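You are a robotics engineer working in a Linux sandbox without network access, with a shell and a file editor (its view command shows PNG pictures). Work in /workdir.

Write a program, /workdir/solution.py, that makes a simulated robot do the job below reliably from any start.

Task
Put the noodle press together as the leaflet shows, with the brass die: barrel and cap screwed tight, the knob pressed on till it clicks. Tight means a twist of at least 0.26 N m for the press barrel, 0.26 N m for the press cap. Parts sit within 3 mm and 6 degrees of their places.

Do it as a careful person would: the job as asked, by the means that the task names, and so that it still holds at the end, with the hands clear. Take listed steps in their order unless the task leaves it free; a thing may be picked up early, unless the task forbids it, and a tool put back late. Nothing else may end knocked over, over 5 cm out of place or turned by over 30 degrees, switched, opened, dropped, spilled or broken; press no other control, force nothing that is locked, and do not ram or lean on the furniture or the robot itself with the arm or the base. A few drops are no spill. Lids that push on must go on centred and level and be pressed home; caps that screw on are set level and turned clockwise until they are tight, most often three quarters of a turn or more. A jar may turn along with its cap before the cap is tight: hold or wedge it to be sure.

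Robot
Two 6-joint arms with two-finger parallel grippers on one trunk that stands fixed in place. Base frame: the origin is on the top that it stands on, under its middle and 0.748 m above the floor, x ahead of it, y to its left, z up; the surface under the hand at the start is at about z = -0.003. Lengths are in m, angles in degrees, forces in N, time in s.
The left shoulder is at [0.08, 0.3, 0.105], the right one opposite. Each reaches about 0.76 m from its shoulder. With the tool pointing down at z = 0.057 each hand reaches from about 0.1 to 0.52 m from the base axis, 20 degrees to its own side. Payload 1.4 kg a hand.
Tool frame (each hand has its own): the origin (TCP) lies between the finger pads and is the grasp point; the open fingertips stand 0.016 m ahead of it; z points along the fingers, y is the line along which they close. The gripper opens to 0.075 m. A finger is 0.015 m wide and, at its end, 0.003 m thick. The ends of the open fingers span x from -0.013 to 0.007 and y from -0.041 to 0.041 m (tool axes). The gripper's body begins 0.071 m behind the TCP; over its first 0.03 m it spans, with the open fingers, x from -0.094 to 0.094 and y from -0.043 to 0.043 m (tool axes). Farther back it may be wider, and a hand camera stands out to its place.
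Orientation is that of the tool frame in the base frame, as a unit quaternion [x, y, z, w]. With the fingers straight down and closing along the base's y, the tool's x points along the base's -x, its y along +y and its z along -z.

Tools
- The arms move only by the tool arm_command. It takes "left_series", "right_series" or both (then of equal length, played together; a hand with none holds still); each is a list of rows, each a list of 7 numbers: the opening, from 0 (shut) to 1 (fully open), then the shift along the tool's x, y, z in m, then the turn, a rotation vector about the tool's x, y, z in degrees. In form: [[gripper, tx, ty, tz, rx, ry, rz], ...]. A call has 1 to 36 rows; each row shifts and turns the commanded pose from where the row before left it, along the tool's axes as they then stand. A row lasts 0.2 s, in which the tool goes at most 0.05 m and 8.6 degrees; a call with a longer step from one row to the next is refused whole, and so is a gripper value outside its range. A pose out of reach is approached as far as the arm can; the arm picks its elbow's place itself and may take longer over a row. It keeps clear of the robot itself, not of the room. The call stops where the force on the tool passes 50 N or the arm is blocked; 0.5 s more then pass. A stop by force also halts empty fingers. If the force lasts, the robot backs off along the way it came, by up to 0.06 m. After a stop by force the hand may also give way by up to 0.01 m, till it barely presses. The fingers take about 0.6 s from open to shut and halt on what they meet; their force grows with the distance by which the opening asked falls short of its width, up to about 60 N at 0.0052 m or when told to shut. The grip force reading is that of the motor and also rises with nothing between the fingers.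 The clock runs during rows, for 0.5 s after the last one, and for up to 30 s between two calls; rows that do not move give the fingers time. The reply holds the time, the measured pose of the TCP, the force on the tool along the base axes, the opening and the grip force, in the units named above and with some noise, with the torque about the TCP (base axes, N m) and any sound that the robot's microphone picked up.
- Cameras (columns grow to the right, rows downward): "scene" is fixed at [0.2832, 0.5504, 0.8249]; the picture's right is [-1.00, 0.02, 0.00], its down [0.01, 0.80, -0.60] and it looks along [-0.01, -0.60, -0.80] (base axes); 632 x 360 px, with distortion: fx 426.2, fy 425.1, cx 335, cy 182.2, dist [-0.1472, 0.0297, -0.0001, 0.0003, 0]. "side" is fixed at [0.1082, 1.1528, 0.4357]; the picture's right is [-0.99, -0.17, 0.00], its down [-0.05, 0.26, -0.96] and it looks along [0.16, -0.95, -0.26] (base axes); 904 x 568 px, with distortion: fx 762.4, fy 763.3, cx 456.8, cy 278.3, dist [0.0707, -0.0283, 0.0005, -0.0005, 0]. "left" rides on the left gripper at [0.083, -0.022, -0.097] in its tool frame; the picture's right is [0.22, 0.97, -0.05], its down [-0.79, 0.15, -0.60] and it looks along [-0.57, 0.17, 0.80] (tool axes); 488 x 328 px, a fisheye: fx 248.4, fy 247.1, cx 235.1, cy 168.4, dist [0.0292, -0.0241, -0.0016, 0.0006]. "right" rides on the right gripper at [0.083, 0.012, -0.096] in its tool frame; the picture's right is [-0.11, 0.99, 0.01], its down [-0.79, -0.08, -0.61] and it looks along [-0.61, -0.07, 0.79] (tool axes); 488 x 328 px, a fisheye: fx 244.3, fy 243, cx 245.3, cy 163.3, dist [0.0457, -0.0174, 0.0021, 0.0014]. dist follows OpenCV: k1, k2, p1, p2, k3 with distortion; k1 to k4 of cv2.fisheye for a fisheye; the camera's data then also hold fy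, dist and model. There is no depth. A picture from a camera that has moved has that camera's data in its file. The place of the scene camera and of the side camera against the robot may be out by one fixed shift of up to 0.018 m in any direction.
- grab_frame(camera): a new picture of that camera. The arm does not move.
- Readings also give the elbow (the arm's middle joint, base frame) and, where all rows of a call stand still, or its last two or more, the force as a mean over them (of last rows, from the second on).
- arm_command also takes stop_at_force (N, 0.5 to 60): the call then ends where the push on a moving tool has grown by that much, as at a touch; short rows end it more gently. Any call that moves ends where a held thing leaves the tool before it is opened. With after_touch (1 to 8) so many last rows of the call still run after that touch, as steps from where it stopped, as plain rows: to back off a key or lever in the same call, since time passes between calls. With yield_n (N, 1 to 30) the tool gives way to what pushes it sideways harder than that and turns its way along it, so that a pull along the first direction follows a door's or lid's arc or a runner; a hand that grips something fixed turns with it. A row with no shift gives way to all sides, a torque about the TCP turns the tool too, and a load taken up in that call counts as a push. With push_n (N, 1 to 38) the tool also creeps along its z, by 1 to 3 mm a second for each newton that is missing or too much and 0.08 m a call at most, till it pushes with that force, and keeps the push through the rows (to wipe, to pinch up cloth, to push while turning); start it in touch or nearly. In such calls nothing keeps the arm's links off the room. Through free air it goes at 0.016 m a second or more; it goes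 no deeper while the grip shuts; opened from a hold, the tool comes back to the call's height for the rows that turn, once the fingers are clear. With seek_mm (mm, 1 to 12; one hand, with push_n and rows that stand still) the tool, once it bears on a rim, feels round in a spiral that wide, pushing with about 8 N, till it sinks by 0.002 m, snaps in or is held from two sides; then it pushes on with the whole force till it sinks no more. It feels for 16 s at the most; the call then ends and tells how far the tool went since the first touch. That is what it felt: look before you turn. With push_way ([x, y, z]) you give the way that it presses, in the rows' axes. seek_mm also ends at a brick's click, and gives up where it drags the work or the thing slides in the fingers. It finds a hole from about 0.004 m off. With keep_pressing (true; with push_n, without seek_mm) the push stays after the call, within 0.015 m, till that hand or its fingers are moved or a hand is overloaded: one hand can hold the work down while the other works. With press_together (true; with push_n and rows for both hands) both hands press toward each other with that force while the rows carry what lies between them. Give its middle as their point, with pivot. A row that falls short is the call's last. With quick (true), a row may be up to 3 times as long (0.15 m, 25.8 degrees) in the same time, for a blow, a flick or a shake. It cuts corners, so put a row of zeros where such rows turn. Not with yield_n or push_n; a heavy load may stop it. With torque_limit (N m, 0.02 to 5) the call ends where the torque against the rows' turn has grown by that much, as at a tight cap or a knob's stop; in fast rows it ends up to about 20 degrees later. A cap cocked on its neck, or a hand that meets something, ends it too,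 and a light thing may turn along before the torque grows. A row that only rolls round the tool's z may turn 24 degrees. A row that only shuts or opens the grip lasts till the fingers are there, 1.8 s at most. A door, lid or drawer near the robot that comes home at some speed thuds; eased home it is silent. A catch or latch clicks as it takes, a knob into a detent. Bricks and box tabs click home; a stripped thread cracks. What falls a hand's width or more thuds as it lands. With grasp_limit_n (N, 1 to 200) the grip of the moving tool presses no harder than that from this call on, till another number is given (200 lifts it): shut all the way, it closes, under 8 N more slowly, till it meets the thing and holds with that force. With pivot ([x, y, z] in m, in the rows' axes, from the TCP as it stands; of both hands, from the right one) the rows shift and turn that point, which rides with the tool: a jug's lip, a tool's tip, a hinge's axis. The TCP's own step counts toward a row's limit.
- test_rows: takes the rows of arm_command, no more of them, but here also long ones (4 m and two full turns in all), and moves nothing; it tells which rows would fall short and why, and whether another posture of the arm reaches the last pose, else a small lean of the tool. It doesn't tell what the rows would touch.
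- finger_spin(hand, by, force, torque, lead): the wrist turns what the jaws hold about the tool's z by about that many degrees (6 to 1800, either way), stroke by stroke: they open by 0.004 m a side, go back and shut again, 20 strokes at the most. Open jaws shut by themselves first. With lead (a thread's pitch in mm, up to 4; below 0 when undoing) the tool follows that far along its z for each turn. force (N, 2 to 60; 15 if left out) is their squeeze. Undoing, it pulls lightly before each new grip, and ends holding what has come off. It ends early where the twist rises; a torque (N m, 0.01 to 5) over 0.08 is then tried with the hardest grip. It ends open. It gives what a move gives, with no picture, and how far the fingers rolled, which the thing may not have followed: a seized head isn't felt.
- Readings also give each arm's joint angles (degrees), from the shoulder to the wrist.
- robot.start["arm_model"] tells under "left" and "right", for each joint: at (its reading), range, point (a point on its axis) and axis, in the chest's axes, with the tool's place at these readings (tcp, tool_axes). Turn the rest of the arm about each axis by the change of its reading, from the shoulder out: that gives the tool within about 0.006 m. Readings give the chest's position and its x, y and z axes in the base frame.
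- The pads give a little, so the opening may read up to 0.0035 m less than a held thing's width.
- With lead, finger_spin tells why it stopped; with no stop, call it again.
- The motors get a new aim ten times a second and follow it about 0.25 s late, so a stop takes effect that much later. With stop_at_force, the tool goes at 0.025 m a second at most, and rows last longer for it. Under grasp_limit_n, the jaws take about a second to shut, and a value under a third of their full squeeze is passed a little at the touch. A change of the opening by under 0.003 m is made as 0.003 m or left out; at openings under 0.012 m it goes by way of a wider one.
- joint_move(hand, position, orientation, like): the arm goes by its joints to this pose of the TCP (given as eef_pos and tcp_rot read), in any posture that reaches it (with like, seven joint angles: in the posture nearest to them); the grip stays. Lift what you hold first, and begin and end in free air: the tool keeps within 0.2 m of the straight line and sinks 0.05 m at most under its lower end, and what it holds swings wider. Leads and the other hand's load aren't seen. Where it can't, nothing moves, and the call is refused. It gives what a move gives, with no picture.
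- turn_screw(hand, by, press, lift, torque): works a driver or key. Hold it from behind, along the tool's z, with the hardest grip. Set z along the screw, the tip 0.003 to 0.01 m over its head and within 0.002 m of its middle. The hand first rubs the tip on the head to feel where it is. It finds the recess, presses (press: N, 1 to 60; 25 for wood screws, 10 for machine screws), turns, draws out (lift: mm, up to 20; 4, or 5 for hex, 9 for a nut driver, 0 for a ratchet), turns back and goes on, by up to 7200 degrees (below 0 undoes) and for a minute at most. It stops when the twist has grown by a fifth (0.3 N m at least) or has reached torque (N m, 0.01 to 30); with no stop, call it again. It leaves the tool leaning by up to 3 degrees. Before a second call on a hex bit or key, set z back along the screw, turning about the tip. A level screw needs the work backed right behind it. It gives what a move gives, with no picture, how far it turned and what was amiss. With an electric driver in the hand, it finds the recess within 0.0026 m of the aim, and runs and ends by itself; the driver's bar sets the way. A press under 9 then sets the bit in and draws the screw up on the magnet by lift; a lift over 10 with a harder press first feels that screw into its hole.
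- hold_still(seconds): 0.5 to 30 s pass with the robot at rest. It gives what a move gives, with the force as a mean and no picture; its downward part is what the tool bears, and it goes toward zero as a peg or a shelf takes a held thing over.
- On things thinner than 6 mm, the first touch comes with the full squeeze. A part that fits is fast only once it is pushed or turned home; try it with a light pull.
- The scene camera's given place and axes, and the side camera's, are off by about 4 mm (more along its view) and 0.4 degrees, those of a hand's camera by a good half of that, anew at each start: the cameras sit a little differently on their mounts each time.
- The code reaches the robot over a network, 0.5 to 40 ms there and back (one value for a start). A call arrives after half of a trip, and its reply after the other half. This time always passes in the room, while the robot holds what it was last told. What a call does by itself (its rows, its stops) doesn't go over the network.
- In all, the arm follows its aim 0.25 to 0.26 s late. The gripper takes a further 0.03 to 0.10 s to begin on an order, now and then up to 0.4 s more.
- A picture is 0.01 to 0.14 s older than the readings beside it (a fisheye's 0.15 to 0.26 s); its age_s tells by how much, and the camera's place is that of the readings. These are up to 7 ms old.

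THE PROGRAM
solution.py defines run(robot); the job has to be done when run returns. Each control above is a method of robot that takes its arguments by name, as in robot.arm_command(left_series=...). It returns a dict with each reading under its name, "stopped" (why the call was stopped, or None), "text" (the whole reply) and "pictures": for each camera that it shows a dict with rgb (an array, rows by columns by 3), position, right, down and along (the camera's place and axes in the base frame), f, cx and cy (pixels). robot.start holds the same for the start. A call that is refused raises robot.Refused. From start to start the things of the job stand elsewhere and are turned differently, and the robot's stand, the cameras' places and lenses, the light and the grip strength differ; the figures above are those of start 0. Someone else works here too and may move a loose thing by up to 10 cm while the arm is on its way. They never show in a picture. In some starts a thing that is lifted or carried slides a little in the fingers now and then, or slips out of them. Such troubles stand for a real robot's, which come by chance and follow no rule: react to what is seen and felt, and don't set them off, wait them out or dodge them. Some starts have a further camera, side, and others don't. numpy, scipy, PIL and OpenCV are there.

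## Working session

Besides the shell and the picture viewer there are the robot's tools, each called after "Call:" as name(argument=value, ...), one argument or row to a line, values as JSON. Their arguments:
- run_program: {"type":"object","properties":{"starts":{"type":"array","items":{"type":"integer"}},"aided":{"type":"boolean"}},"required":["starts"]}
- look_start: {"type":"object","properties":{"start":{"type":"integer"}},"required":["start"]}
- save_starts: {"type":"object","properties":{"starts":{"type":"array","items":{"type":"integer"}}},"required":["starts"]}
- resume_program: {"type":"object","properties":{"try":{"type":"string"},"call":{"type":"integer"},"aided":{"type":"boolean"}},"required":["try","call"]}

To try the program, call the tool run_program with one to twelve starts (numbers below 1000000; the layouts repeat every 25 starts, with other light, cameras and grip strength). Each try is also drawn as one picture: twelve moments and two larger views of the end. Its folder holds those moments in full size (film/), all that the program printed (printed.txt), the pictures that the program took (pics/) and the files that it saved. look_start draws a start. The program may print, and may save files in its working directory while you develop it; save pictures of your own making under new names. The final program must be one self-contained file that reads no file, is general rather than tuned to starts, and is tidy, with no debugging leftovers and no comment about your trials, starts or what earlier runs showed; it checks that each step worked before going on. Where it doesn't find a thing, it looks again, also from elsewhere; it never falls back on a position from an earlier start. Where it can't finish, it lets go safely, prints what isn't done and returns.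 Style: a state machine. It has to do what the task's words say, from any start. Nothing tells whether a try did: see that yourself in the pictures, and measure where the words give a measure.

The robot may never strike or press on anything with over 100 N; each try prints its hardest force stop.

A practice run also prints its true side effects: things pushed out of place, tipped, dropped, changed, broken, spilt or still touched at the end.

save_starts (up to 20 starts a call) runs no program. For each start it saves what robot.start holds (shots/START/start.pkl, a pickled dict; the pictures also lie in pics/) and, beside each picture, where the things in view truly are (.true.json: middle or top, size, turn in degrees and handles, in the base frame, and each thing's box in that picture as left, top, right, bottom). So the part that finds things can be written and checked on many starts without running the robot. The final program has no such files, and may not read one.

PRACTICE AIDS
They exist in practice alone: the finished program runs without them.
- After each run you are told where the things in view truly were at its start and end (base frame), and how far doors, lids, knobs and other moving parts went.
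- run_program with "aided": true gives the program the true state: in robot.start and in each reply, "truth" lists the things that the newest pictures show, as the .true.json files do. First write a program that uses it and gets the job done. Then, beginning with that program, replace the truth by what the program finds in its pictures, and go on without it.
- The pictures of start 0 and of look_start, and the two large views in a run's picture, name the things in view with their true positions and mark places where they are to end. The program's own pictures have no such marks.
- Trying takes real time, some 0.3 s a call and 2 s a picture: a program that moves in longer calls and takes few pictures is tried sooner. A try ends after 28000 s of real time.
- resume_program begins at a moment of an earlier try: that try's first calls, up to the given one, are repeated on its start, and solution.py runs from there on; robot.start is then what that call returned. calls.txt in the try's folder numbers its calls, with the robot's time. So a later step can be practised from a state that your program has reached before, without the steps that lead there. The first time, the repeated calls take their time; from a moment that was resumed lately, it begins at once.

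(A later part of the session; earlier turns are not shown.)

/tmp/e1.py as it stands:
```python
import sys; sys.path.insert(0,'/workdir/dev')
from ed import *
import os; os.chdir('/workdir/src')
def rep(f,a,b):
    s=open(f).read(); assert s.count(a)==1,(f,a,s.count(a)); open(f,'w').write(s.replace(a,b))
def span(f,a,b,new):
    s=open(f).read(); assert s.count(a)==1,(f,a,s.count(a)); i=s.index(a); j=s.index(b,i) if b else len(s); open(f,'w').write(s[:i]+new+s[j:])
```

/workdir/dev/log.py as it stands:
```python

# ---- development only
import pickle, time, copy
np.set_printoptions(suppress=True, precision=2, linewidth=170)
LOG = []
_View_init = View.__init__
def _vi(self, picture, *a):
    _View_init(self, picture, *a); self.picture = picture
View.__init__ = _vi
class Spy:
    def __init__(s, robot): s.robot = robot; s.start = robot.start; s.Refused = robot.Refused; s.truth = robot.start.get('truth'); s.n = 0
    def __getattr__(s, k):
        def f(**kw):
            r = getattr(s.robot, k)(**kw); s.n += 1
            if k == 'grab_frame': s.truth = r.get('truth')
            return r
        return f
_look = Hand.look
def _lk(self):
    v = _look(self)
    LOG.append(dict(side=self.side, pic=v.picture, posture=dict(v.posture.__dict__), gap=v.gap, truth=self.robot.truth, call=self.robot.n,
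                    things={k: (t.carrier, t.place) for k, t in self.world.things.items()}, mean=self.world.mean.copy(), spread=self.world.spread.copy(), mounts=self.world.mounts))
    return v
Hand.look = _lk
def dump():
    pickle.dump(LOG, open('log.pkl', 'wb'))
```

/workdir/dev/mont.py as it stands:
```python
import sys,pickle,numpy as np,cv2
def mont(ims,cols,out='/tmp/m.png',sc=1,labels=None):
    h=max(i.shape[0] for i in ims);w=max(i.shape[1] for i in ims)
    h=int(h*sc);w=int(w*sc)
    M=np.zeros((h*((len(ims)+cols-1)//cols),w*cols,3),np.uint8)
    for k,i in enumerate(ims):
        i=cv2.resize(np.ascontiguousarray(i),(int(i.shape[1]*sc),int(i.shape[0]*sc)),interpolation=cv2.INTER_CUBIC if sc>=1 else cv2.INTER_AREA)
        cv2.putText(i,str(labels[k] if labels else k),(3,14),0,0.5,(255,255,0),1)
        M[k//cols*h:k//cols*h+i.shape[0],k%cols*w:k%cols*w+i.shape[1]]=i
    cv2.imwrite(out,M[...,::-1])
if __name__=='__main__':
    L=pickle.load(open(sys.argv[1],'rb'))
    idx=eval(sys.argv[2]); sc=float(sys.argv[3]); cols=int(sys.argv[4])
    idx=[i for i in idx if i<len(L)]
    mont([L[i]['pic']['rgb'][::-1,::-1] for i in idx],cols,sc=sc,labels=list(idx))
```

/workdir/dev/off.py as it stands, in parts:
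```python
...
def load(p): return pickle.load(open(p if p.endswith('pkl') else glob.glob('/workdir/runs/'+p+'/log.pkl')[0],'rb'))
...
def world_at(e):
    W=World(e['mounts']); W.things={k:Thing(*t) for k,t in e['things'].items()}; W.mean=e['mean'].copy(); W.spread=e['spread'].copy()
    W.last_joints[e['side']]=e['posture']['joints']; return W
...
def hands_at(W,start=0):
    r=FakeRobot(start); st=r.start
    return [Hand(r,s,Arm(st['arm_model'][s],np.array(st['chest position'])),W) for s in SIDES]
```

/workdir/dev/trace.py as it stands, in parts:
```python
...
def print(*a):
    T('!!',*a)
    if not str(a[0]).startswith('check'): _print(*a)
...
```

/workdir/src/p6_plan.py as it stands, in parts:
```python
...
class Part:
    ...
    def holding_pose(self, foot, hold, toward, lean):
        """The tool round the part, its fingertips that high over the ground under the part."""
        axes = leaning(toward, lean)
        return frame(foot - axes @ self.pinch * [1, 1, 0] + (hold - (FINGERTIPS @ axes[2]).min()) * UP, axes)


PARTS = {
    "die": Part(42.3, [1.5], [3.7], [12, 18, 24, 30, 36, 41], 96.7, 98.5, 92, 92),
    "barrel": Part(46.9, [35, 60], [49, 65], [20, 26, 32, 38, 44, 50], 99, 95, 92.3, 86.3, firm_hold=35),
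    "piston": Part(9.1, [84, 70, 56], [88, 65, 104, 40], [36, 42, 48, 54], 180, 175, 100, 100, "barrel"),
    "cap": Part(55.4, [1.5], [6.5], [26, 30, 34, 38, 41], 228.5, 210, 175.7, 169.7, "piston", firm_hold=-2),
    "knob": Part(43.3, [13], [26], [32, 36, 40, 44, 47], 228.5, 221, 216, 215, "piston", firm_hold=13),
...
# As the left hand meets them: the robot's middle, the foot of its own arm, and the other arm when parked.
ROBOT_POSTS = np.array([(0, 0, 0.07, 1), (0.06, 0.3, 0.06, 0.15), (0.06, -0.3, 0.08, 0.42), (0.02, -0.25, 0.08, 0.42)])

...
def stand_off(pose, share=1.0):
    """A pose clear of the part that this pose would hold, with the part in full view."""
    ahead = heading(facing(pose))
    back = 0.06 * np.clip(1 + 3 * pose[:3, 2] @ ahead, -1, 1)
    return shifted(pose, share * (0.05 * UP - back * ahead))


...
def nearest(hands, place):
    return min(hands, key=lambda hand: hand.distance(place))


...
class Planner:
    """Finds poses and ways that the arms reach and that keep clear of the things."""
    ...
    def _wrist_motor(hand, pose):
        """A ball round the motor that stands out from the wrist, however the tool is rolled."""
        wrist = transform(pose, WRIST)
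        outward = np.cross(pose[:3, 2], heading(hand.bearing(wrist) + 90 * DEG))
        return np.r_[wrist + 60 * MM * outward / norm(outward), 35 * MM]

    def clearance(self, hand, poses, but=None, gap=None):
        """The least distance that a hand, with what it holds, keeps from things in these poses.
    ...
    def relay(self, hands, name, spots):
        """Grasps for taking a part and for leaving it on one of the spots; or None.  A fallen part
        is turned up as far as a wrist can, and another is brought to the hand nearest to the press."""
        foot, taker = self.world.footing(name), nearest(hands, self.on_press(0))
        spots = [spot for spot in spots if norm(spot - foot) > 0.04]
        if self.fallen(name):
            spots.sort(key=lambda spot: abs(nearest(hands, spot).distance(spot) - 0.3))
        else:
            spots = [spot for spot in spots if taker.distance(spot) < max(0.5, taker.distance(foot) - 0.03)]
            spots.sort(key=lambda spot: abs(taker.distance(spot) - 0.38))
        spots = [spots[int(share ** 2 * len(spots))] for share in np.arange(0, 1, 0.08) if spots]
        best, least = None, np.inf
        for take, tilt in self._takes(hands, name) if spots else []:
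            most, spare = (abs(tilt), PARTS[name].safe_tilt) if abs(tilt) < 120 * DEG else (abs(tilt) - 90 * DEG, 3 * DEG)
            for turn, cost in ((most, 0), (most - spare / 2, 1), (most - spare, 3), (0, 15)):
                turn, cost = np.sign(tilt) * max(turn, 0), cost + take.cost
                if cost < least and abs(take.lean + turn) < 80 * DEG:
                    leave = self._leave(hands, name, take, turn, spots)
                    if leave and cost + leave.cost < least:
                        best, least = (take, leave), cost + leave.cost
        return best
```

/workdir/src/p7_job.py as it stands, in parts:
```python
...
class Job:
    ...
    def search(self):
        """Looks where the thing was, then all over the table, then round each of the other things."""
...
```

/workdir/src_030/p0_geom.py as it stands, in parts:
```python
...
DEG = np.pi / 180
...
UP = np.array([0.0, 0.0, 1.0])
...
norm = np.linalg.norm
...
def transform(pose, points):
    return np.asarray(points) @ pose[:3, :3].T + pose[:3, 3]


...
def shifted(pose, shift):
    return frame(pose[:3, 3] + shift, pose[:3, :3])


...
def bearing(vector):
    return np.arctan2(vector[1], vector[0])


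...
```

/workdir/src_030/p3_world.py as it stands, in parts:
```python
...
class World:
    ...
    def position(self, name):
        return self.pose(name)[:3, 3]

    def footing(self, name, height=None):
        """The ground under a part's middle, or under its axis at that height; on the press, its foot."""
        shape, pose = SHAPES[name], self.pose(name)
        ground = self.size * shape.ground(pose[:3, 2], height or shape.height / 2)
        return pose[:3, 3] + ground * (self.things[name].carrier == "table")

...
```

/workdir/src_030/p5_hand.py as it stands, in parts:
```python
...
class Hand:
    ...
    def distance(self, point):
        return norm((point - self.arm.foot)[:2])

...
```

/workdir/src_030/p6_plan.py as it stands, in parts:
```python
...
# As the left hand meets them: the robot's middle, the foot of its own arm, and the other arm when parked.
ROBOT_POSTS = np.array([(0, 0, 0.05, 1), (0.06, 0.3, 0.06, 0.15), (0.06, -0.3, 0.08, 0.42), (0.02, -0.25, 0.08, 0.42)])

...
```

```bash
cd /workdir/dev; cat > /tmp/q.py <<'EOF'
from off import *
import re
run='/workdir/runs/026_start220'; tr=open(run+'/trace.txt').read(); L=load(run+'/log.pkl')
m=re.search(r"== PLAN \['knob'\].*?pic(\d+)",tr,re.S); e=L[int(m[1])]; W=world_at(e); H=hands_at(W); P=Planner(W); h=H[0]
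f=W.footing('knob'); print(f,W.position('stand'),h.distance(f))
for sw in (0,-15,-30,-45,15,30):
  pose=PARTS['knob'].holding_pose(f,.013,h.bearing(f)+sw*DEG,32*DEG)
  print(sw,[round(P.clearance(h,[p],but='knob',gap=.075)*1e3) for p in (pose,shifted(pose,.03*UP),stand_off(pose))],P._wrist_motor(h,stand_off(pose)),transform(stand_off(pose),[-.044,0,-.245]))
EOF
PYTHONPATH=. python3 /tmp/q.py
```

```text
Traceback (most recent call last):
  File "/tmp/q.py", line 1, in <module>
    from off import *
  File "/workdir/dev/off.py", line 3, in <module>
    exec(compile(''.join(open(f).read() for f in sorted(glob.glob('/workdir/src/p*.py'))), 'src', 'exec'))
    ~~~~^^^^^^^^^^^^^^^^^^^^^^^^^^^^^^^^^^^^^^^^^^^^^^^^^^^^^^^^^^^^^^^^^^^^^^^^^^^^^^^^^^^^^^^^^^^^^^^^^^
  File "src", line 14, in <module>
    allp=[]
    ^^^^^^
ModuleNotFoundError: No module named 'cv2'
```

```bash
cd /workdir/dev; cp /tmp/q.py q.py; python3 q.py
```

```text
[0.14 0.01 0.  ] [ 0.42  0.11 -0.  ] 0.3042951729235381
0 [-1, -1, 0] [0.12 0.07 0.29 0.04] [0.1  0.16 0.31]
-15 [-1, -1, 19] [0.16 0.08 0.29 0.04] [0.14 0.16 0.31]
-30 [4, 4, 33] [0.2  0.08 0.28 0.04] [0.18 0.16 0.31]
-45 [6, 6, 46] [0.24 0.07 0.27 0.04] [0.22 0.14 0.31]
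15 [4, 4, -18] [0.09 0.06 0.29 0.04] [0.06 0.14 0.31]
30 [-13, -13, -35] [0.06 0.04 0.28 0.04] [0.03 0.12 0.31]
```

```bash
cd /workdir; grep -E "leave|robot's body" runs/030_start6/trace.txt | tail -5 | cut -c1-150; cat > dev/q.py <<'EOF'
from off import *
import re
run='/workdir/runs/026_start220'; tr=open(run+'/trace.txt').read(); L=load(run+'/log.pkl')
m=re.search(r"== PLAN \['knob'\].*?pic(\d+)",tr,re.S); e=L[int(m[1])]; W=world_at(e); H=hands_at(W); P=Planner(W); h=H[1]
W.things={}
f=np.array([.18,-.02,.004])
for sw in (-45,-30,-15,0,15,30):
 for ln in (38,46,62):
  pose=PARTS['cap'].holding_pose(f,.002,h.bearing(f)+sw*DEG,ln*DEG)
  print(sw,ln,[round(P.clearance(h,[p],gap=.075)*1e3) for p in (pose,shifted(pose,.03*UP),stand_off(pose))],end=' | ')
 print()
EOF
cd dev; python3 q.py
```

```text
!! SET_DOWN: right hand out of reach, approached as far as the arm can: row 6 (row 6: the arm would meet the robot's body; short by 0.012 m and 0.0 de
!! CHOOSE: right hand out of reach, approached as far as the arm can: row 5 (row 5: the arm would meet the robot's body; short by 0.013 m and 0.0 degr
   leave [ 0.18 -0.02  0.  ] swing 0 lean 26 cost 0.0
   leave [0.26 0.08 0.  ] swing 75 lean 32 cost 2.5
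   leave [0.26 0.08 0.  ] swing 75 lean 32 cost 2.5
-45 38 [-26, -26, -35] | -45 46 [-32, -32, -35] | -45 62 [-79, -35, -35] | 
-30 38 [6, 6, -21] | -30 46 [2, 2, -25] | -30 62 [-79, -19, -12] | 
-15 38 [36, 36, 11] | -15 46 [3, 32, 9] | -15 62 [-79, -19, 8] | 
0 38 [34, 34, 20] | 0 46 [3, 32, 16] | 0 62 [-79, -19, 5] | 
15 38 [36, 36, 30] | 15 46 [3, 36, 27] | 15 62 [-79, -19, 19] | 
30 38 [42, 42, 69] | 30 46 [3, 45, 68] | 30 62 [-79, -19, 21] | 
```

```bash
cd /workdir && cat > /tmp/e2.py <<'EOF'
exec(open('/tmp/e1.py').read())
f='p6_plan.py'
rep(f,"[(0, 0, 0.07, 1),","[(0, 0, 0.05, 1),")
rep(f,"spots.sort(key=lambda spot: abs(nearest(hands, spot).distance(spot) - 0.3))","spots.sort(key=lambda spot: abs(nearest(hands, spot).distance(spot) - 0.3) - min(norm(spot), 0.25))")
EOF
python3 /tmp/e2.py && ./build.sh dev/log.py dev/trace.py && echo ok
```

```text
ok
```

Call:
run_program(
  starts=[312,321,206,304,401,402,408,414,417,419],
  aided=true,
)

```text
start 312: the program ran to its end; ended at 1295 s after 1089 calls; force stops 0; side effects: none; picture: runs/031_start312/film.png
truly, at the start (base frame, m): press stand middle [0.458, 0.22, 0.042], turned 78.0 degrees; brass die middle [0.388, 0.551, 0.002], turned -94.0 degrees; press piston middle [0.409, -0.029, 0.062], turned 103.0 degrees; press barrel middle [0.514, 0.543, 0.044], turned 136.0 degrees; press cap middle [0.334, 0.055, 0.008], turned -13.0 degrees; wooden knob middle [0.239, -0.029, 0.017], turned -74.0 degrees; star die middle [0.403, 0.633, 0.002], turned 167.0 degrees; blue tray middle [0.331, -0.053, 0.0], turned -102.0 degrees; blue tray middle [0.462, 0.578, 0.0], turned -103.0 degrees
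truly, at the end (base frame, m): press stand middle [0.458, 0.22, 0.042], turned 78.0 degrees; brass die middle [0.457, 0.22, 0.09], turned -139.0 degrees; press piston middle [0.458, 0.22, 0.158], turned 138.0 degrees; press barrel middle [0.458, 0.22, 0.127], turned -126.0 degrees; press cap middle [0.458, 0.22, 0.173], turned -148.0 degrees; wooden knob middle [0.458, 0.22, 0.227], turned -21.0 degrees; star die middle [0.403, 0.633, 0.002], turned 167.0 degrees; blue tray middle [0.462, 0.578, 0.0], turned -103.0 degrees
CARRY: the die has slipped out of the fingers
TAKE: the knob has slipped out of the fingers
The press is together.

start 321: the program ran to its end; ended at 1149 s after 939 calls; force stops 0; side effects: none; picture: runs/031_start321/film.png
truly, at the start (base frame, m): press stand middle [0.404, 0.125, 0.042], turned -19.0 degrees; brass die middle [0.216, 0.317, 0.001], turned 138.0 degrees; press piston middle [0.414, -0.108, 0.062], turned -37.0 degrees; press barrel middle [0.352, 0.365, 0.044], turned 106.0 degrees; press cap middle [0.342, -0.082, 0.007], turned 104.0 degrees; wooden knob middle [0.275, -0.213, 0.016], turned -31.0 degrees; blue tray middle [0.343, -0.192, -0.001], turned -84.0 degrees; blue tray middle [0.277, 0.391, -0.001], turned -84.0 degrees; star die middle [0.203, 0.424, 0.001], turned -174.0 degrees; noodle press leaflet middle [0.631, 0.105, 0.125], turned -83.0 degrees
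truly, at the end (base frame, m): press stand middle [0.403, 0.125, 0.042], turned -19.0 degrees; brass die middle [0.403, 0.125, 0.091], turned 179.0 degrees; press piston middle [0.403, 0.125, 0.16], turned -14.0 degrees; press barrel middle [0.403, 0.125, 0.129], turned -108.0 degrees; press cap middle [0.403, 0.125, 0.176], turned -1.0 degrees; wooden knob middle [0.403, 0.125, 0.232], turned 11.0 degrees; star die middle [0.203, 0.424, 0.001], turned -174.0 degrees; blue tray middle [0.277, 0.391, -0.001], turned -84.0 degrees; blue tray middle [0.343, -0.193, -0.001], turned -84.0 degrees
TAKE: the barrel is not where it was
The press is together.

start 206: the program ran to its end; ended at 3067 s after 1698 calls; force stops 0; side effects: none; picture: runs/031_start206/film.png
truly, at the start (base frame, m): press stand middle [0.299, 0.289, 0.043], turned -167.0 degrees; brass die middle [0.152, 0.498, 0.005], turned -75.0 degrees; press piston middle [0.338, 0.071, 0.063], turned -161.0 degrees; press barrel middle [0.261, 0.568, 0.046], turned -35.0 degrees; press cap middle [0.181, 0.106, 0.011], turned -89.0 degrees; wooden knob middle [0.25, 0.082, 0.019], turned 154.0 degrees; noodle press leaflet middle [0.525, 0.338, 0.13], turned -84.0 degrees; blue tray middle [0.26, 0.005, 0.003], turned -85.0 degrees; blue tray middle [0.219, 0.588, 0.003], turned -91.0 degrees; star die middle [0.149, 0.629, 0.005], turned 179.0 degrees
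truly, at the end (base frame, m): press stand middle [0.293, 0.289, 0.043], turned -167.0 degrees; brass die middle [0.294, 0.289, 0.089], turned 161.0 degrees; press piston middle [0.303, 0.286, 0.155], turned -118.0 degrees; press barrel middle [0.293, 0.289, 0.125], turned -160.0 degrees; press cap middle [0.288, 0.289, 0.187], turned -92.0 degrees; wooden knob middle [0.25, 0.081, 0.019], turned 154.0 degrees; blue tray middle [0.219, 0.587, 0.003], turned -91.0 degrees; star die middle [0.149, 0.629, 0.005], turned 179.0 degrees; noodle press leaflet middle [0.525, 0.338, 0.13], turned -84.0 degrees
CARRY: the die has slipped out of the fingers
TAKE: the piston has slid in the fingers
set down piston
INSERT: the cap does not go on
set down cap
CHECK: the cap is not on the press
SEARCH: the cap has strayed far and needs a closer look
SEARCH: the cap has strayed far and needs a closer look
SEARCH: left hand out of reach, approached as far as the arm can: row 2 (row 2: joint 4 at its end (1 is at the shoulder); short by 0.018 m and 6.0 degrees)
PLAN: the cap is not where it was
PLAN: the cap is not where it was
PLAN: the cap is not where it was
PLAN: the cap is not where it was
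PLAN: the cap is not where it was
PLAN: the cap is not where it was
PLAN: the cap is not where it was
PLAN: the cap is not where it was
PLAN: the cap is not where it was
PLAN: the cap is not where it was
PLAN: the cap is not where it was
Not done: cap, knob.

start 304: the program ran to its end; ended at 1157 s after 910 calls; force stops 0; side effects: none; picture: runs/031_start304/film.png
truly, at the start (base frame, m): press stand middle [0.394, 0.096, 0.041], turned 3.0 degrees; brass die middle [0.223, 0.334, 0.001], turned -108.0 degrees; press piston middle [0.433, -0.076, 0.061], turned -137.0 degrees; press barrel middle [0.328, 0.389, 0.043], turned 3.0 degrees; press cap middle [0.302, -0.085, 0.007], turned 107.0 degrees; wooden knob middle [0.346, -0.252, 0.016], turned -94.0 degrees; blue tray middle [0.389, -0.161, -0.001], turned -80.0 degrees; blue tray middle [0.277, 0.436, -0.001], turned -82.0 degrees; noodle press leaflet middle [0.605, 0.176, 0.125], turned -80.0 degrees; star die middle [0.202, 0.465, 0.001], turned -172.0 degrees
truly, at the end (base frame, m): press stand middle [0.397, 0.089, 0.041], turned 1.0 degrees; brass die middle [0.397, 0.09, 0.089], turned -93.0 degrees; press piston middle [0.397, 0.089, 0.157], turned -129.0 degrees; press barrel middle [0.397, 0.089, 0.126], turned -28.0 degrees; press cap middle [0.397, 0.089, 0.172], turned 157.0 degrees; wooden knob middle [0.397, 0.089, 0.226], turned -53.0 degrees; star die middle [0.202, 0.465, 0.001], turned -172.0 degrees; blue tray middle [0.277, 0.436, -0.001], turned -82.0 degrees; blue tray middle [0.389, -0.161, -0.001], turned -80.0 degrees
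set down knob
TAKE: the knob is not where it was
The press is together.

start 401: the program ran to its end; ended at 1298 s after 1096 calls; force stops 0; side effects: none; picture: runs/031_start401/film.png
truly, at the start (base frame, m): press stand middle [0.278, 0.363, 0.044], turned -136.0 degrees; brass die middle [0.102, 0.607, 0.003], turned -102.0 degrees; press piston middle [0.34, 0.071, 0.065], turned -12.0 degrees; press barrel middle [0.23, 0.653, 0.046], turned -175.0 degrees; press cap middle [0.265, 0.075, 0.009], turned 155.0 degrees; wooden knob middle [0.182, 0.109, 0.018], turned -172.0 degrees; noodle press leaflet middle [0.511, 0.393, 0.127], turned -81.0 degrees; blue tray middle [0.267, 0.041, 0.001], turned -90.0 degrees
truly, at the end (base frame, m): press stand middle [0.267, 0.372, 0.044], turned -149.0 degrees; brass die middle [0.266, 0.373, 0.093], turned 179.0 degrees; press piston middle [0.267, 0.372, 0.163], turned 34.0 degrees; press barrel middle [0.267, 0.372, 0.131], turned 41.0 degrees; press cap middle [0.267, 0.372, 0.179], turned 101.0 degrees; wooden knob middle [0.267, 0.372, 0.235], turned -126.0 degrees; blue tray middle [0.171, 0.678, 0.001], turned -84.0 degrees; star die middle [0.097, 0.711, 0.003], turned -174.0 degrees; noodle press leaflet middle [0.511, 0.393, 0.127], turned -81.0 degrees
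TAKE: the piston has slid in the fingers
set down piston
TAKE: the cap is not where it was
PRESS: the knob does not click
PRESS: the knob does not click
PRESS: the knob does not click
PRESS: the knob does not click
PRESS: the knob does not click
PRESS: the knob does not click
Not done: knob.

start 402: the program ran to its end; ended at 988 s after 837 calls; force stops 0; side effects: none; picture: runs/031_start402/film.png
truly, at the start (base frame, m): press stand middle [0.354, -0.299, 0.046], turned 145.0 degrees; brass die middle [0.211, 0.011, 0.007], turned -149.0 degrees; press piston middle [0.326, -0.514, 0.066], turned -89.0 degrees; press barrel middle [0.336, 0.014, 0.048], turned 92.0 degrees; press cap middle [0.194, -0.445, 0.013], turned 54.0 degrees; wooden knob middle [0.209, -0.624, 0.021], turned 153.0 degrees; blue tray middle [0.254, -0.543, 0.005], turned -98.0 degrees; star die middle [0.247, 0.126, 0.007], turned 165.0 degrees; blue tray middle [0.305, 0.069, 0.005], turned -105.0 degrees; noodle press leaflet middle [0.561, -0.333, 0.132], turned -99.0 degrees
truly, at the end (base frame, m): press stand middle [0.354, -0.3, 0.046], turned 145.0 degrees; brass die middle [0.354, -0.3, 0.092], turned 145.0 degrees; press piston middle [0.353, -0.3, 0.159], turned -47.0 degrees; press barrel middle [0.354, -0.3, 0.128], turned 100.0 degrees; press cap middle [0.354, -0.3, 0.174], turned -174.0 degrees; wooden knob middle [0.353, -0.3, 0.226], turned -141.0 degrees; blue tray middle [0.254, -0.543, 0.005], turned -98.0 degrees; star die middle [0.247, 0.126, 0.007], turned 165.0 degrees; noodle press leaflet middle [0.561, -0.333, 0.132], turned -99.0 degrees
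The press is together.

start 408: the program ran to its end; ended at 1118 s after 928 calls; force stops 0; side effects: none; picture: runs/031_start408/film.png
truly, at the start (base frame, m): press stand middle [0.354, 0.289, 0.041], turned -90.0 degrees; brass die middle [0.329, 0.529, 0.0], turned -123.0 degrees; press piston middle [0.33, -0.037, 0.061], turned -85.0 degrees; press barrel middle [0.427, 0.561, 0.043], turned -44.0 degrees; press cap middle [0.125, -0.096, 0.007], turned -135.0 degrees; wooden knob middle [0.241, 0.025, 0.015], turned 162.0 degrees; star die middle [0.337, 0.659, 0.0], turned 164.0 degrees; blue tray middle [0.393, 0.601, -0.002], turned -106.0 degrees; blue tray middle [0.251, -0.046, -0.002], turned -109.0 degrees
truly, at the end (base frame, m): press stand middle [0.354, 0.289, 0.041], turned -90.0 degrees; brass die middle [0.354, 0.289, 0.089], turned -169.0 degrees; press piston middle [0.355, 0.289, 0.157], turned -37.0 degrees; press barrel middle [0.354, 0.289, 0.126], turned -101.0 degrees; press cap middle [0.354, 0.289, 0.173], turned 3.0 degrees; wooden knob middle [0.355, 0.289, 0.228], turned -144.0 degrees; star die middle [0.337, 0.659, 0.0], turned 164.0 degrees; blue tray middle [0.393, 0.601, -0.002], turned -106.0 degrees
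TAKE: the die is not where it was
CARRY: the barrel has slipped out of the fingers
The press is together.

start 414: the program ran to its end; ended at 1092 s after 867 calls; force stops 0; side effects: none; picture: runs/031_start414/film.png
truly, at the start (base frame, m): press stand middle [0.39, 0.01, 0.045], turned 97.0 degrees; brass die middle [0.248, 0.254, 0.004], turned 69.0 degrees; press piston middle [0.382, -0.245, 0.065], turned 92.0 degrees; press barrel middle [0.374, 0.272, 0.047], turned -177.0 degrees; press cap middle [0.277, -0.197, 0.01], turned 83.0 degrees; wooden knob middle [0.183, -0.277, 0.019], turned -88.0 degrees; blue tray middle [0.316, 0.333, 0.002], turned -99.0 degrees; blue tray middle [0.309, -0.294, 0.002], turned -91.0 degrees; star die middle [0.254, 0.384, 0.004], turned 171.0 degrees; noodle press leaflet middle [0.6, 0.012, 0.129], turned -91.0 degrees
truly, at the end (base frame, m): press stand middle [0.389, 0.01, 0.045], turned 97.0 degrees; brass die middle [0.39, 0.01, 0.093], turned -3.0 degrees; press piston middle [0.389, 0.01, 0.162], turned 125.0 degrees; press barrel middle [0.389, 0.01, 0.131], turned -42.0 degrees; press cap middle [0.389, 0.01, 0.178], turned -132.0 degrees; wooden knob middle [0.389, 0.01, 0.233], turned -39.0 degrees; star die middle [0.254, 0.384, 0.004], turned 171.0 degrees; blue tray middle [0.316, 0.333, 0.002], turned -99.0 degrees; blue tray middle [0.309, -0.294, 0.002], turned -91.0 degrees
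TAKE: the die is not where it was
set down knob
The press is together.

start 417: the program ran to its end; ended at 1182 s after 946 calls; force stops 0; side effects: none; picture: runs/031_start417/film.png
truly, at the start (base frame, m): press stand middle [0.371, 0.082, 0.041], turned -87.0 degrees; brass die middle [0.302, 0.339, -0.001], turned 127.0 degrees; press piston middle [0.39, -0.17, 0.061], turned 21.0 degrees; press barrel middle [0.399, 0.356, 0.043], turned 126.0 degrees; press cap middle [0.243, -0.3, 0.005], turned 78.0 degrees; wooden knob middle [0.204, -0.15, 0.014], turned 178.0 degrees; blue tray middle [0.335, -0.228, -0.003], turned -92.0 degrees; blue tray middle [0.357, 0.41, -0.003], turned -100.0 degrees; star die middle [0.295, 0.462, -0.001], turned 170.0 degrees; noodle press leaflet middle [0.626, 0.079, 0.124], turned -92.0 degrees
truly, at the end (base frame, m): press stand middle [0.371, 0.082, 0.041], turned -87.0 degrees; brass die middle [0.371, 0.082, 0.09], turned 18.0 degrees; press piston middle [0.371, 0.081, 0.16], turned 49.0 degrees; press barrel middle [0.371, 0.082, 0.128], turned -5.0 degrees; press cap middle [0.371, 0.082, 0.177], turned 68.0 degrees; wooden knob middle [0.371, 0.081, 0.233], turned -149.0 degrees; star die middle [0.295, 0.462, -0.001], turned 170.0 degrees; blue tray middle [0.357, 0.41, -0.003], turned -100.0 degrees; blue tray middle [0.335, -0.228, -0.003], turned -92.0 degrees
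TAKE: the die is not where it was
set down cap
The press is together.

start 419: the program ran to its end; ended at 288 s after 195 calls; force stops 0; side effects: press die is still touched; picture: runs/031_start419/film.png
truly, at the start (base frame, m): press stand middle [0.471, 0.202, 0.041], turned -117.0 degrees; brass die middle [0.561, 0.458, 0.001], turned 36.0 degrees; press piston middle [0.325, -0.014, 0.06], turned -177.0 degrees; press barrel middle [0.666, 0.419, 0.043], turned 170.0 degrees; press cap middle [0.207, 0.039, 0.007], turned -109.0 degrees; wooden knob middle [0.16, -0.056, 0.016], turned -27.0 degrees; blue tray middle [0.257, -0.039, -0.001], turned -125.0 degrees; noodle press leaflet middle [0.66, 0.046, 0.126], turned -126.0 degrees; star die middle [0.596, 0.564, 0.001], turned 152.0 degrees
truly, at the end (base frame, m): press stand middle [0.472, 0.204, 0.041], turned -117.0 degrees; brass die middle [0.639, 0.505, 0.068], turned 22.0 degrees; press piston middle [0.325, -0.014, 0.06], turned -177.0 degrees; press barrel middle [0.666, 0.419, 0.043], turned 170.0 degrees; press cap middle [0.207, 0.039, 0.007], turned -109.0 degrees; wooden knob middle [0.16, -0.056, 0.016], turned -27.0 degrees; blue tray middle [0.638, 0.495, -0.001], turned -118.0 degrees; star die middle [0.596, 0.564, 0.001], turned 152.0 degrees
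TAKE: the die is not where it was
CHECK: the die sits askew and is put on anew
TAKE: the fingers have missed the die
CHECK: the die sits askew and is put on anew
TAKE: the fingers have missed the die
CHECK: the die sits askew and is put on anew
INSERT: the left hand cannot reach its goal
set down die
SET_DOWN: the left hand cannot reach its goal
set down die
SET_DOWN: the left hand cannot reach its goal
set down die
SET_DOWN: the left hand cannot reach its goal
set down die
SET_DOWN: the left hand cannot reach its goal
set down die
SET_DOWN: the left hand cannot reach its goal
set down die
SET_DOWN: the left hand cannot reach its goal
set down die
SET_DOWN: the left hand cannot reach its goal
set down die
SET_DOWN: the left hand cannot reach its goal
set down die
SET_DOWN: the left hand cannot reach its goal
set down die
SET_DOWN: the left hand cannot reach its goal
set down die
SET_DOWN: the left hand cannot reach its goal
set down die
SET_DOWN: the left hand cannot reach its goal
set down die
SET_DOWN: the left hand cannot reach its goal
Not done: die, barrel, piston, cap, knob.
```

```bash
cd /workdir; grep -n "" runs/031_start401/trace.txt | sed -n "/== PLAN \['knob'\]/,\$p" | grep -v gomiss | cut -c1-200 | head -110
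```

```text
394:== PLAN ['knob'] left call 873 t 1026.8 
396:   pic90 knob 0.90/1.0/47 0.90/1.0/47 [ 0.2  0.2 -0.  -0.   0.   0. ] at [180.9 108.1   3.1] ([0.182, 0.109], [-0.001, 0.037], -172.0, 0) 
397:== TAKE ['knob'] left call 875 t 1031.1 left hold 13 swing 30 lean 32 cost 1.0 r 0.23
399:   pic91 knob 0.97/1.0/77 0.98/1.0/78 [ 0.4 -1.2 -0.  -0.   0.  -0. ] at [181.3 106.8   3. ] ([0.182, 0.109], [-0.001, 0.037], -172.0, 0) 
400:   pic92 knob 0.96/1.0/89 0.95/1.0/90 [ 0.3  0.1  0.2 -0.  -0.  -0. ] at [181.6 106.9   3.2] ([0.182, 0.109], [-0.001, 0.037], -172.0, 0) 
401:   settle [-1.2 -1.5 -2.1 -0.9  0.9 -0.8] [ 3.6  0.1 -1.  -0.3 -0.2 -0.4]
402:   pic93 knob 0.90/1.0/105 0.91/1.0/107 [ 0.3  0.1 -0.  -0.   0.  -0. ] at [181.9 107.    3.2] ([0.182, 0.109], [-0.001, 0.037], -172.0, 0) 
403:   lower False [ -85.3 -257.     3.5    0.     0. ] miss [ 0.2 -0.1  0.8  0.1 -0.1 -0.1] [-0.4  0.5  2.7]
404:   gap 44.4 size 1.015
405:   pic94 knob 0.96/0.7/83 0.96/0.7/84 [ 0.4 -0.3  1.  -0.3 -0.2 -0. ] at [182.  102.3  26.8] ([0.183, 0.104], [0.021, 0.061], -172.0, 1) 
406:== CARRY ['knob'] left call 898 t 1053.6 
408:   pic95 knob 0.98/0.7/88 0.99/0.7/87 [ 0.4  0.1 -0.1 -0.   0.1 -0. ] at [209.2 346.6 254. ] ([0.203, 0.348], [0.248, 0.296], -125.0, 9) 
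409:   pic95 stand 0.79/0.2/105 0.79/0.2/105 [ 0.3  0.3  0.2 -0.   0.  -0.1] at [268.8 368.3  -0.2] ([0.267, 0.373], [-0.005, 0.094], -149.0, 0) 
410:   pic96 knob 0.93/0.7/84 0.94/0.7/82 [-0.  0.  0.  0. -0. -0.] at [271.3 368.3 247.5] ([0.269, 0.374], [0.244, 0.283], -146.0, 1) 
411:   pic96 stand 0.87/0.1/99 0.87/0.1/99 [-0.4 -0.3  0.2 -0.  -0.  -0.1] at [268.4 367.9   0.1] ([0.267, 0.373], [-0.005, 0.094], -149.0, 0) 
412:   pic97 knob 0.95/0.7/86 0.95/0.7/86 [-0.  0. -0.  0.  0.  0.] at [272.  364.9 248.5] ([0.27, 0.369], [0.245, 0.284], -106.0, 1) 
413:   pic97 stand 0.75/0.1/88 0.75/0.1/89 [-0.   0.3  0.2  0.  -0.   0.1] at [268.4 368.2   0.3] ([0.267, 0.373], [-0.005, 0.094], -149.0, 0) 
414:== INSERT ['knob'] left call 904 t 1066.0 
415:   settle [ 1.7  2.6  3.1  0.6 -0.9 -0.1] [ 4.9  2.   2.1  0.3 -1.1 -0.5]
416:   pic98 knob 0.92/0.7/83 0.93/0.7/83 [-0.  0. -0.  0. -0. -0.] at [268.8 367.7 238.3] ([0.267, 0.372], [0.235, 0.274], -126.0, 0) 
417:   pic98 stand 0.81/0.2/100 0.80/0.2/100 [-0.2 -0.   0.1 -0.   0.  -0.1] at [268.2 368.2   0.4] ([0.267, 0.373], [-0.005, 0.094], -149.0, 0) 
418:        . [  0.4  -0.2 233.3  -0.   -0.1] [1. 0. 2.] [-0.02  0.07  0.  ] lag 0.1
419:        . [  0.1  -0.1 231.2   0.1  -0.1] [ 2.8 -1.2  2.2] [0.01 0.06 0.05] lag -0.7
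420:        . [  0.9  -0.1 231.1  -0.   -0.1] [ 1.4 -0.6  2.7] [0.02 0.08 0.02] lag 0.5
421:        . [  1.    0.3 229.4  -0.   -0.1] [ 1.8 -0.6  3.2] [-0.01  0.06  0.05] lag -0.0
422:        . [  0.6   0.2 228.4  -0.   -0.1] [2.  0.8 2.3] [0.   0.11 0.05] lag 0.3
423:        . [  0.9  -0.8 227.5  -0.   -0.1] [1.4 1.6 2.7] [0.03 0.08 0.05] lag 0.7
424:        . [  1.   -0.5 225.1  -0.   -0.1] [1.2 0.3 2.9] [ 0.    0.09 -0.01] lag -0.4
425:        . [  0.9  -0.2 224.3  -0.   -0.1] [ 2.2 -0.8  2.8] [0.01 0.1  0.05] lag 0.1
426:        . [  0.6   0.  223.   -0.   -0.1] [ 1.5 -0.1  2.7] [0.01 0.07 0.06] lag -0.0
427:        . [  0.9  -0.1 222.4  -0.2  -0.2] [1.  0.6 4. ] [0.03 0.08 0.05] lag 0.7
428:        . [  0.7  -0.3 220.7  -0.2  -0.2] [2.4 1.  2.1] [-0.03  0.06  0.04] lag 0.3
429:        . [  0.8  -0.4 220.   -0.1  -0.2] [1.  0.4 2.8] [-0.03  0.04  0.03] lag 0.9
430:        . [  0.4   0.4 218.3  -0.1  -0.1] [ 2.9 -0.7  2.5] [0.   0.09 0.08] lag 0.4
431:        . [  0.5   0.3 217.3  -0.2  -0.2] [ 1.2 -0.1  2.7] [-0.03  0.07  0.05] lag 0.6
432:        . [  0.6   0.2 215.5  -0.2  -0.2] [ 1.2 -0.1  2.8] [0.01 0.09 0.07] lag 0.1
433:        . [  0.7   0.1 215.4  -0.3  -0.2] [ 0.6 -0.2  4.1] [-0.02  0.1   0.05] lag 1.3
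434:        . [  1.4  -0.4 215.1  -0.7  -0.3] [-0.4 -0.7  8.5] [-0.05  0.19  0.04] lag 2.3
435:   lower True [  1.4  -0.4 215.1  -0.7  -0.3] miss [-0.4  0.4 -6.1 -0.3  0.7  0.2] [-0.4 -0.7  8.5]
436:== RELEASE ['knob'] left call 928 t 1086.7 
437:== CHECK ['knob'] left call 933 t 1093.7 
438:   pic99 stand 0.87/0.2/115 0.86/0.2/116 [2.2 0.2 0.2 0.  0.  0.4] at [270.4 368.5   0.6] ([0.267, 0.373], [-0.005, 0.094], -149.0, 0) 
439:   pic99 knob 0.93/1.0/77 0.92/1.0/78 [0.7 0.2 0.  0.  0.  0. ] at [271.6 368.5 219.7] ([0.267, 0.373], [0.216, 0.255], -126.0, 0) 
440:   check knob [ 0.3 -0.6 -0.3  0.3  0.  -0. ] ([0.267, 0.373], [0.216, 0.255], -126.0, 0) ([0.267, 0.373], [-0.005, 0.094], -149.0, 0)
441:== PRESS ['knob'] left call 934 t 1093.7 
442:   pic100 stand 0.86/0.2/113 0.86/0.2/117 [-2.  -0.6  0.7  0.   0.  -0.2] at [269.  368.    1.4] ([0.267, 0.373], [-0.005, 0.094], -149.0, 0) 
443:   settle [-0.1  2.1  0.3  0.2  0.2  0.6] [ 4.3  3.7  2.4  0.4 -0.9  0. ]
444:   gap 44.4 size 1.016
445:        . [  0.8  -0.1 215.3   0.3   0. ] [ 1.4 -1.6  8.4] [-0.03  0.01  0.05] lag -0.8
446:        . [  0.8  -0.1 215.3   0.3   0. ] [-1.4  0.4  7.2] [-0.05 -0.07 -0.06] lag -2.0
447:        . [  0.8  -0.1 215.3   0.3   0. ] [ 0.3  0.  10.1] [-0.04 -0.11  0.02] lag -3.4
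448:        . [  0.8  -0.1 215.3   0.3   0. ] [-1.2  0.7 14.1] [-0.03 -0.14  0.02] lag -4.1
449:        . [  0.8  -0.1 215.3   0.3   0. ] [-0.5 -2.  16.6] [ 0.04 -0.14  0.02] lag -5.2
450:        . [  0.8  -0.1 215.3   0.3   0. ] [ 1.7 -0.2 18.8] [ 0.   -0.23  0.05] lag -6.3
451:        . [  0.8  -0.1 215.3   0.3   0. ] [ 0.6  2.  16.8] [ 0.   -0.23 -0.06] lag -6.6
452:        . [  0.8  -0.1 215.3   0.3   0. ] [ 0.7  2.  17.6] [ 0.01 -0.23 -0.03] lag -6.7
453:        . [  0.8  -0.1 215.3   0.3   0. ] [-0.3  1.5 17.6] [-0.01 -0.25 -0.02] lag -6.7
454:        . [  0.8  -0.1 215.3   0.3   0. ] [-1.   1.9 17.6] [ 0.01 -0.26 -0.05] lag -6.7
455:        . [  0.8  -0.1 215.3   0.3   0. ] [ 0.3  2.4 18.2] [ 0.01 -0.28  0.  ] lag -6.7
456:!! PRESS: the knob does not click
457:== CHECK ['knob'] left call 960 t 1126.8 
458:   pic101 stand 0.85/0.2/117 0.86/0.2/117 [ 1.   0.9  0.1 -0.   0.   0.2] at [269.9 368.9   1.4] ([0.267, 0.373], [-0.005, 0.094], -149.0, 0) 
459:   pic101 knob 0.87/1.0/74 0.88/1.0/75 [ 0.2 -0.   0.   0.   0.   0. ] at [270.9 368.8 220.2] ([0.267, 0.372], [0.216, 0.255], -126.0, 0) 
460:   check knob [ 0.3 -0.7 -0.7  0.4  0.2 -0. ] ([0.267, 0.372], [0.216, 0.255], -126.0, 0) ([0.267, 0.373], [-0.005, 0.094], -149.0, 0)
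461:== PRESS ['knob'] left call 961 t 1126.8 
462:   pic102 stand 0.86/0.2/111 0.86/0.2/115 [-1.3 -0.9  0.6  0.  -0.  -0.3] at [268.8 368.    2. ] ([0.267, 0.373], [-0.005, 0.094], -149.0, 0) 
463:   settle [ 0.6  0.5 -0.6  0.2 -0.   0.2] [ 4.9  4.2  1.8  0.6 -0.9  0.2]
464:   gap 44.4 size 1.016
465:        . [  0.9  -0.1 215.3   0.3  -0. ] [-2.6  0.   6.4] [-0.09 -0.06 -0.03] lag -1.8
466:        . [  0.9  -0.1 215.3   0.3  -0. ] [-0.3  0.7  8.2] [-0.07 -0.04 -0.02] lag -2.7
467:        . [  0.9  -0.1 215.3   0.3  -0. ] [ 0.5  0.7 12.7] [-0.06 -0.07 -0.02] lag -3.7
468:        . [  0.9  -0.1 215.3   0.3  -0. ] [ 0.7  0.3 16.4] [-0.02 -0.08 -0.05] lag -4.6
469:        . [  0.9  -0.1 215.3   0.3  -0. ] [ 0.1  0.7 17.4] [-0.04 -0.19 -0.01] lag -5.2
470:        . [  0.9  -0.1 215.3   0.3  -0. ] [-0.5  0.3 18. ] [-0.02 -0.26 -0.06] lag -6.8
471:        . [  0.9  -0.1 215.3   0.3  -0. ] [-0.7  1.  17.7] [ 0.02 -0.24 -0.08] lag -7.0
472:        . [  0.9  -0.1 215.3   0.3  -0. ] [-0.2  1.6 19.1] [ 0.06 -0.26 -0.04] lag -7.0
473:        . [  0.9  -0.1 215.3   0.3  -0. ] [-0.9  1.6 18.6] [ 0.03 -0.23 -0.04] lag -7.0
474:        . [  0.9  -0.1 215.3   0.3  -0. ] [-0.5  1.1 18. ] [-0.01 -0.24 -0.06] lag -7.0
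475:        . [  0.9  -0.1 215.3   0.3  -0. ] [-0.1  2.2 17.9] [-0.01 -0.29 -0.02] lag -7.0
476:!! PRESS: the knob does not click
477:== CHECK ['knob'] left call 987 t 1161.0 
478:   pic103 stand 0.86/0.2/117 0.85/0.2/116 [ 0.5  0.7  0.1 -0.   0.   1. ] at [269.3 368.7   2.1] ([0.267, 0.373], [-0.005, 0.094], -149.0, 0) 
479:   pic103 knob 0.89/1.0/75 0.90/1.0/78 [0.2 0.2 0.  0.  0.  0.1] at [270.5 368.8 221. ] ([0.267, 0.372], [0.216, 0.255], -126.0, 0) 
480:   check knob [ 0.4 -0.8 -0.7  0.3  0.1 -0. ] ([0.267, 0.372], [0.216, 0.255], -126.0, 0) ([0.267, 0.373], [-0.005, 0.094], -149.0, 0)
481:== PRESS ['knob'] left call 988 t 1161.0 
482:   pic104 stand 0.87/0.2/116 0.87/0.2/117 [-1.  -0.2  0.4  0.   0.  -0.9] at [268.6 368.7   2.5] ([0.267, 0.373], [-0.005, 0.094], -149.0, 0) 
483:   settle [ 0.1 -2.   0.5 -0.4 -0.1 -0.1] [ 5.   2.2  2.3  0.3 -1.   0.1]
484:   gap 44.4 size 1.017
485:        . [  1.   -0.1 215.3   0.2  -0.1] [1.8 1.5 8.9] [ 0.02  0.08 -0.05] lag -1.0
486:        . [  1.   -0.1 215.3   0.2  -0.1] [ 0.1  1.4 13.4] [-0.02  0.05  0.01] lag -1.5
487:        . [  1.   -0.1 215.3   0.2  -0.1] [-0.1 -0.7  9.8] [ 0.06 -0.05  0.01] lag -3.7
488:        . [  1.   -0.1 215.3   0.2  -0.1] [-0.2  0.1 14.5] [ 0.05 -0.14  0.01] lag -4.6
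489:        . [  1.   -0.1 215.3   0.2  -0.1] [ 2.2  1.3 17.3] [ 0.04 -0.05 -0.04] lag -5.3
490:        . [  1.   -0.1 215.3   0.2  -0.1] [ 0.6  0.  18. ] [ 0.08 -0.24  0.  ] lag -6.2
491:        . [  1.   -0.1 215.3   0.2  -0.1] [ 1.6  0.7 18.5] [ 0.13 -0.21  0.01] lag -6.6
492:        . [  1.   -0.1 215.3   0.2  -0.1] [ 0.7  0.1 18.4] [ 0.09 -0.27 -0.01] lag -6.7
493:        . [  1.   -0.1 215.3   0.2  -0.1] [ 1.6  0.9 20.1] [ 0.08 -0.21 -0.02] lag -6.7
494:        . [  1.   -0.1 215.3   0.2  -0.1] [ 2.1 -0.2 19.7] [ 0.11 -0.22  0.04] lag -6.7
495:        . [  1.   -0.1 215.3   0.2  -0.1] [ 1.4  0.8 18.9] [ 0.09 -0.23 -0.02] lag -6.7
496:!! PRESS: the knob does not click
497:== CHECK ['knob'] left call 1014 t 1194.2 
498:   pic105 stand 0.85/0.2/116 0.85/0.2/116 [ 0.7 -0.1  0.1 -0.   0.   0.8] at [269.3 368.6   2.6] ([0.267, 0.373], [-0.005, 0.094], -149.0, 0) 
499:   pic105 knob 0.91/1.0/76 0.91/1.0/77 [0.5 0.1 0.  0.  0.  0.1] at [270.8 368.7 221.5] ([0.267, 0.372], [0.216, 0.255], -126.0, 0) 
500:   check knob [ 0.4 -0.9 -0.7  0.3  0.1 -0. ] ([0.267, 0.372], [0.216, 0.255], -126.0, 0) ([0.267, 0.373], [-0.005, 0.094], -149.0, 0)
501:== PRESS ['knob'] left call 1015 t 1194.2 
502:   pic106 stand 0.87/0.2/114 0.87/0.2/118 [-1.4 -0.4  0.4 -0.  -0.  -0.9] at [268.4 368.3   3. ] ([0.267, 0.373], [-0.005, 0.094], -149.0, 0) 
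503:   settle [ 0.5  0.3  0.  -0.1 -0.2 -0.6] [ 5.5  2.5  2.3  0.2 -1.2 -0.5]
504:   gap 44.4 size 1.017
505:        . [  1.   -0.1 215.2   0.2  -0. ] [ 1.4 -0.6  8.6] [-0.02  0.01  0.04] lag -1.1
506:        . [  1.   -0.1 215.2   0.2  -0. ] [ 0.9 -0.3 11.4] [-0.02 -0.04  0.04] lag -1.5
```

```bash
cd /workdir; cat > dev/q.py <<'EOF'
import glob,re
for f in sorted(glob.glob('/workdir/runs/0[23]*/trace.txt')):
    t=open(f).read()
    m=re.search(r"== PRESS.*?gap(.*?)(==|!!)",t,re.S)
    if not m: continue
    rows=re.findall(r"\. \[.*?\] \[\s*(\S+)\s+(\S+)\s+(\S+?)\s*\] \[.*?\] lag (\S+)",m[1])
    st=re.findall(r"check knob.*\(\[(.*?)\],[^(]*$",t,re.M)
    print(f.split('/')[-2],st[:1],' '.join('%.0f/%.0f'%(float(r[2]),-float(r[3])) for r in rows),'CLICK' if 'HEARD' in m[1] else '')
EOF
python3 dev/q.py
```

```text
020_start16 [] 10/2 12/4 15/5 18/8 18/11 22/12 10/4 CLICK
020_start17 ['0.371, 0.082'] 5/1 8/2 13/3 19/5 -4/0 CLICK
020_start18 ['0.359, 0.189'] 8/1 1/-1 
020_start20 ['0.426, 0.122'] 9/1 6/2 9/4 -4/0 CLICK
020_start21 ['0.403, 0.125'] 4/1 -0/-0 CLICK
020_start22 ['0.41, 0.096'] 3/2 -6/0 CLICK
020_start23 ['0.47, 0.276'] 5/1 13/2 13/3 16/4 3/0 CLICK
020_start5 ['0.412, 0.088'] 8/2 11/4 9/6 15/7 21/11 -6/-1 CLICK
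020_start8 ['0.356, 0.288'] 5/0 10/1 15/2 15/4 18/6 19/8 23/9 -2/1 CLICK
023_start1 ['0.271, 0.37'] 10/1 12/1 10/3 15/4 18/6 CLICK
023_start11 ['0.344, 0.085'] 9/2 13/3 CLICK
023_start12 ['0.458, 0.22'] 5/3 9/4 11/6 CLICK
023_start2 ['0.353, -0.299'] 6/2 CLICK
023_start3 ['0.364, 0.055'] 10/2 13/3 14/4 16/5 18/8 CLICK
023_start4 ['0.395, 0.096'] 9/1 8/2 15/3 17/5 CLICK
023_start41 ['0.4, 0.047'] 0/4 2/6 CLICK
023_start44 ['0.471, 0.202'] 9/2 12/3 10/5 CLICK
023_start48 ['0.441, 0.25'] 10/1 6/3 CLICK
026_start205 ['0.411, 0.091'] 9/1 12/3 CLICK
026_start207 ['0.334, 0.163'] 9/1 11/3 CLICK
026_start209 ['0.434, 0.226'] 10/2 11/2 15/3 17/4 17/6 18/9 23/11 CLICK
026_start210 ['0.424, 0.196'] 10/1 7/2 12/3 16/4 CLICK
026_start213 ['0.36, 0.097'] 1/2 9/2 15/3 17/4 18/6 19/9 21/10 25/12 CLICK
026_start215 ['0.302, 0.377'] 8/1 12/2 12/4 15/5 18/6 18/8 21/8 24/9 CLICK
026_start218 ['0.358, 0.19'] 3/2 6/3 11/4 16/5 CLICK
026_start220 ['0.43, 0.121'] 6/2 6/3 10/4 17/5 17/7 20/10 22/12 CLICK
026_start24 ['0.382, 0.099'] 8/2 4/3 8/4 15/6 CLICK
031_start304 ['0.397, 0.089'] 1/2 6/3 15/4 18/5 18/7 CLICK
031_start312 ['0.458, 0.22'] 8/1 7/2 14/3 15/4 18/7 19/9 24/12 CLICK
031_start321 ['0.403, 0.125'] 7/3 9/3 14/4 16/5 17/6 20/10 CLICK
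031_start401 ['0.267, 0.373'] 8/1 7/2 10/3 14/4 17/5 19/6 17/7 18/7 18/7 18/7 18/7 
031_start402 ['0.354, -0.3'] 11/1 12/2 17/3 18/4 19/7 20/8 20/8 29/10 CLICK
031_start408 ['0.354, 0.289'] 7/1 13/2 16/3 CLICK
031_start414 ['0.389, 0.01'] 12/2 4/3 12/4 16/5 18/8 18/10 22/13 CLICK
031_start417 ['0.371, 0.082'] 10/1 7/2 10/4 CLICK
```

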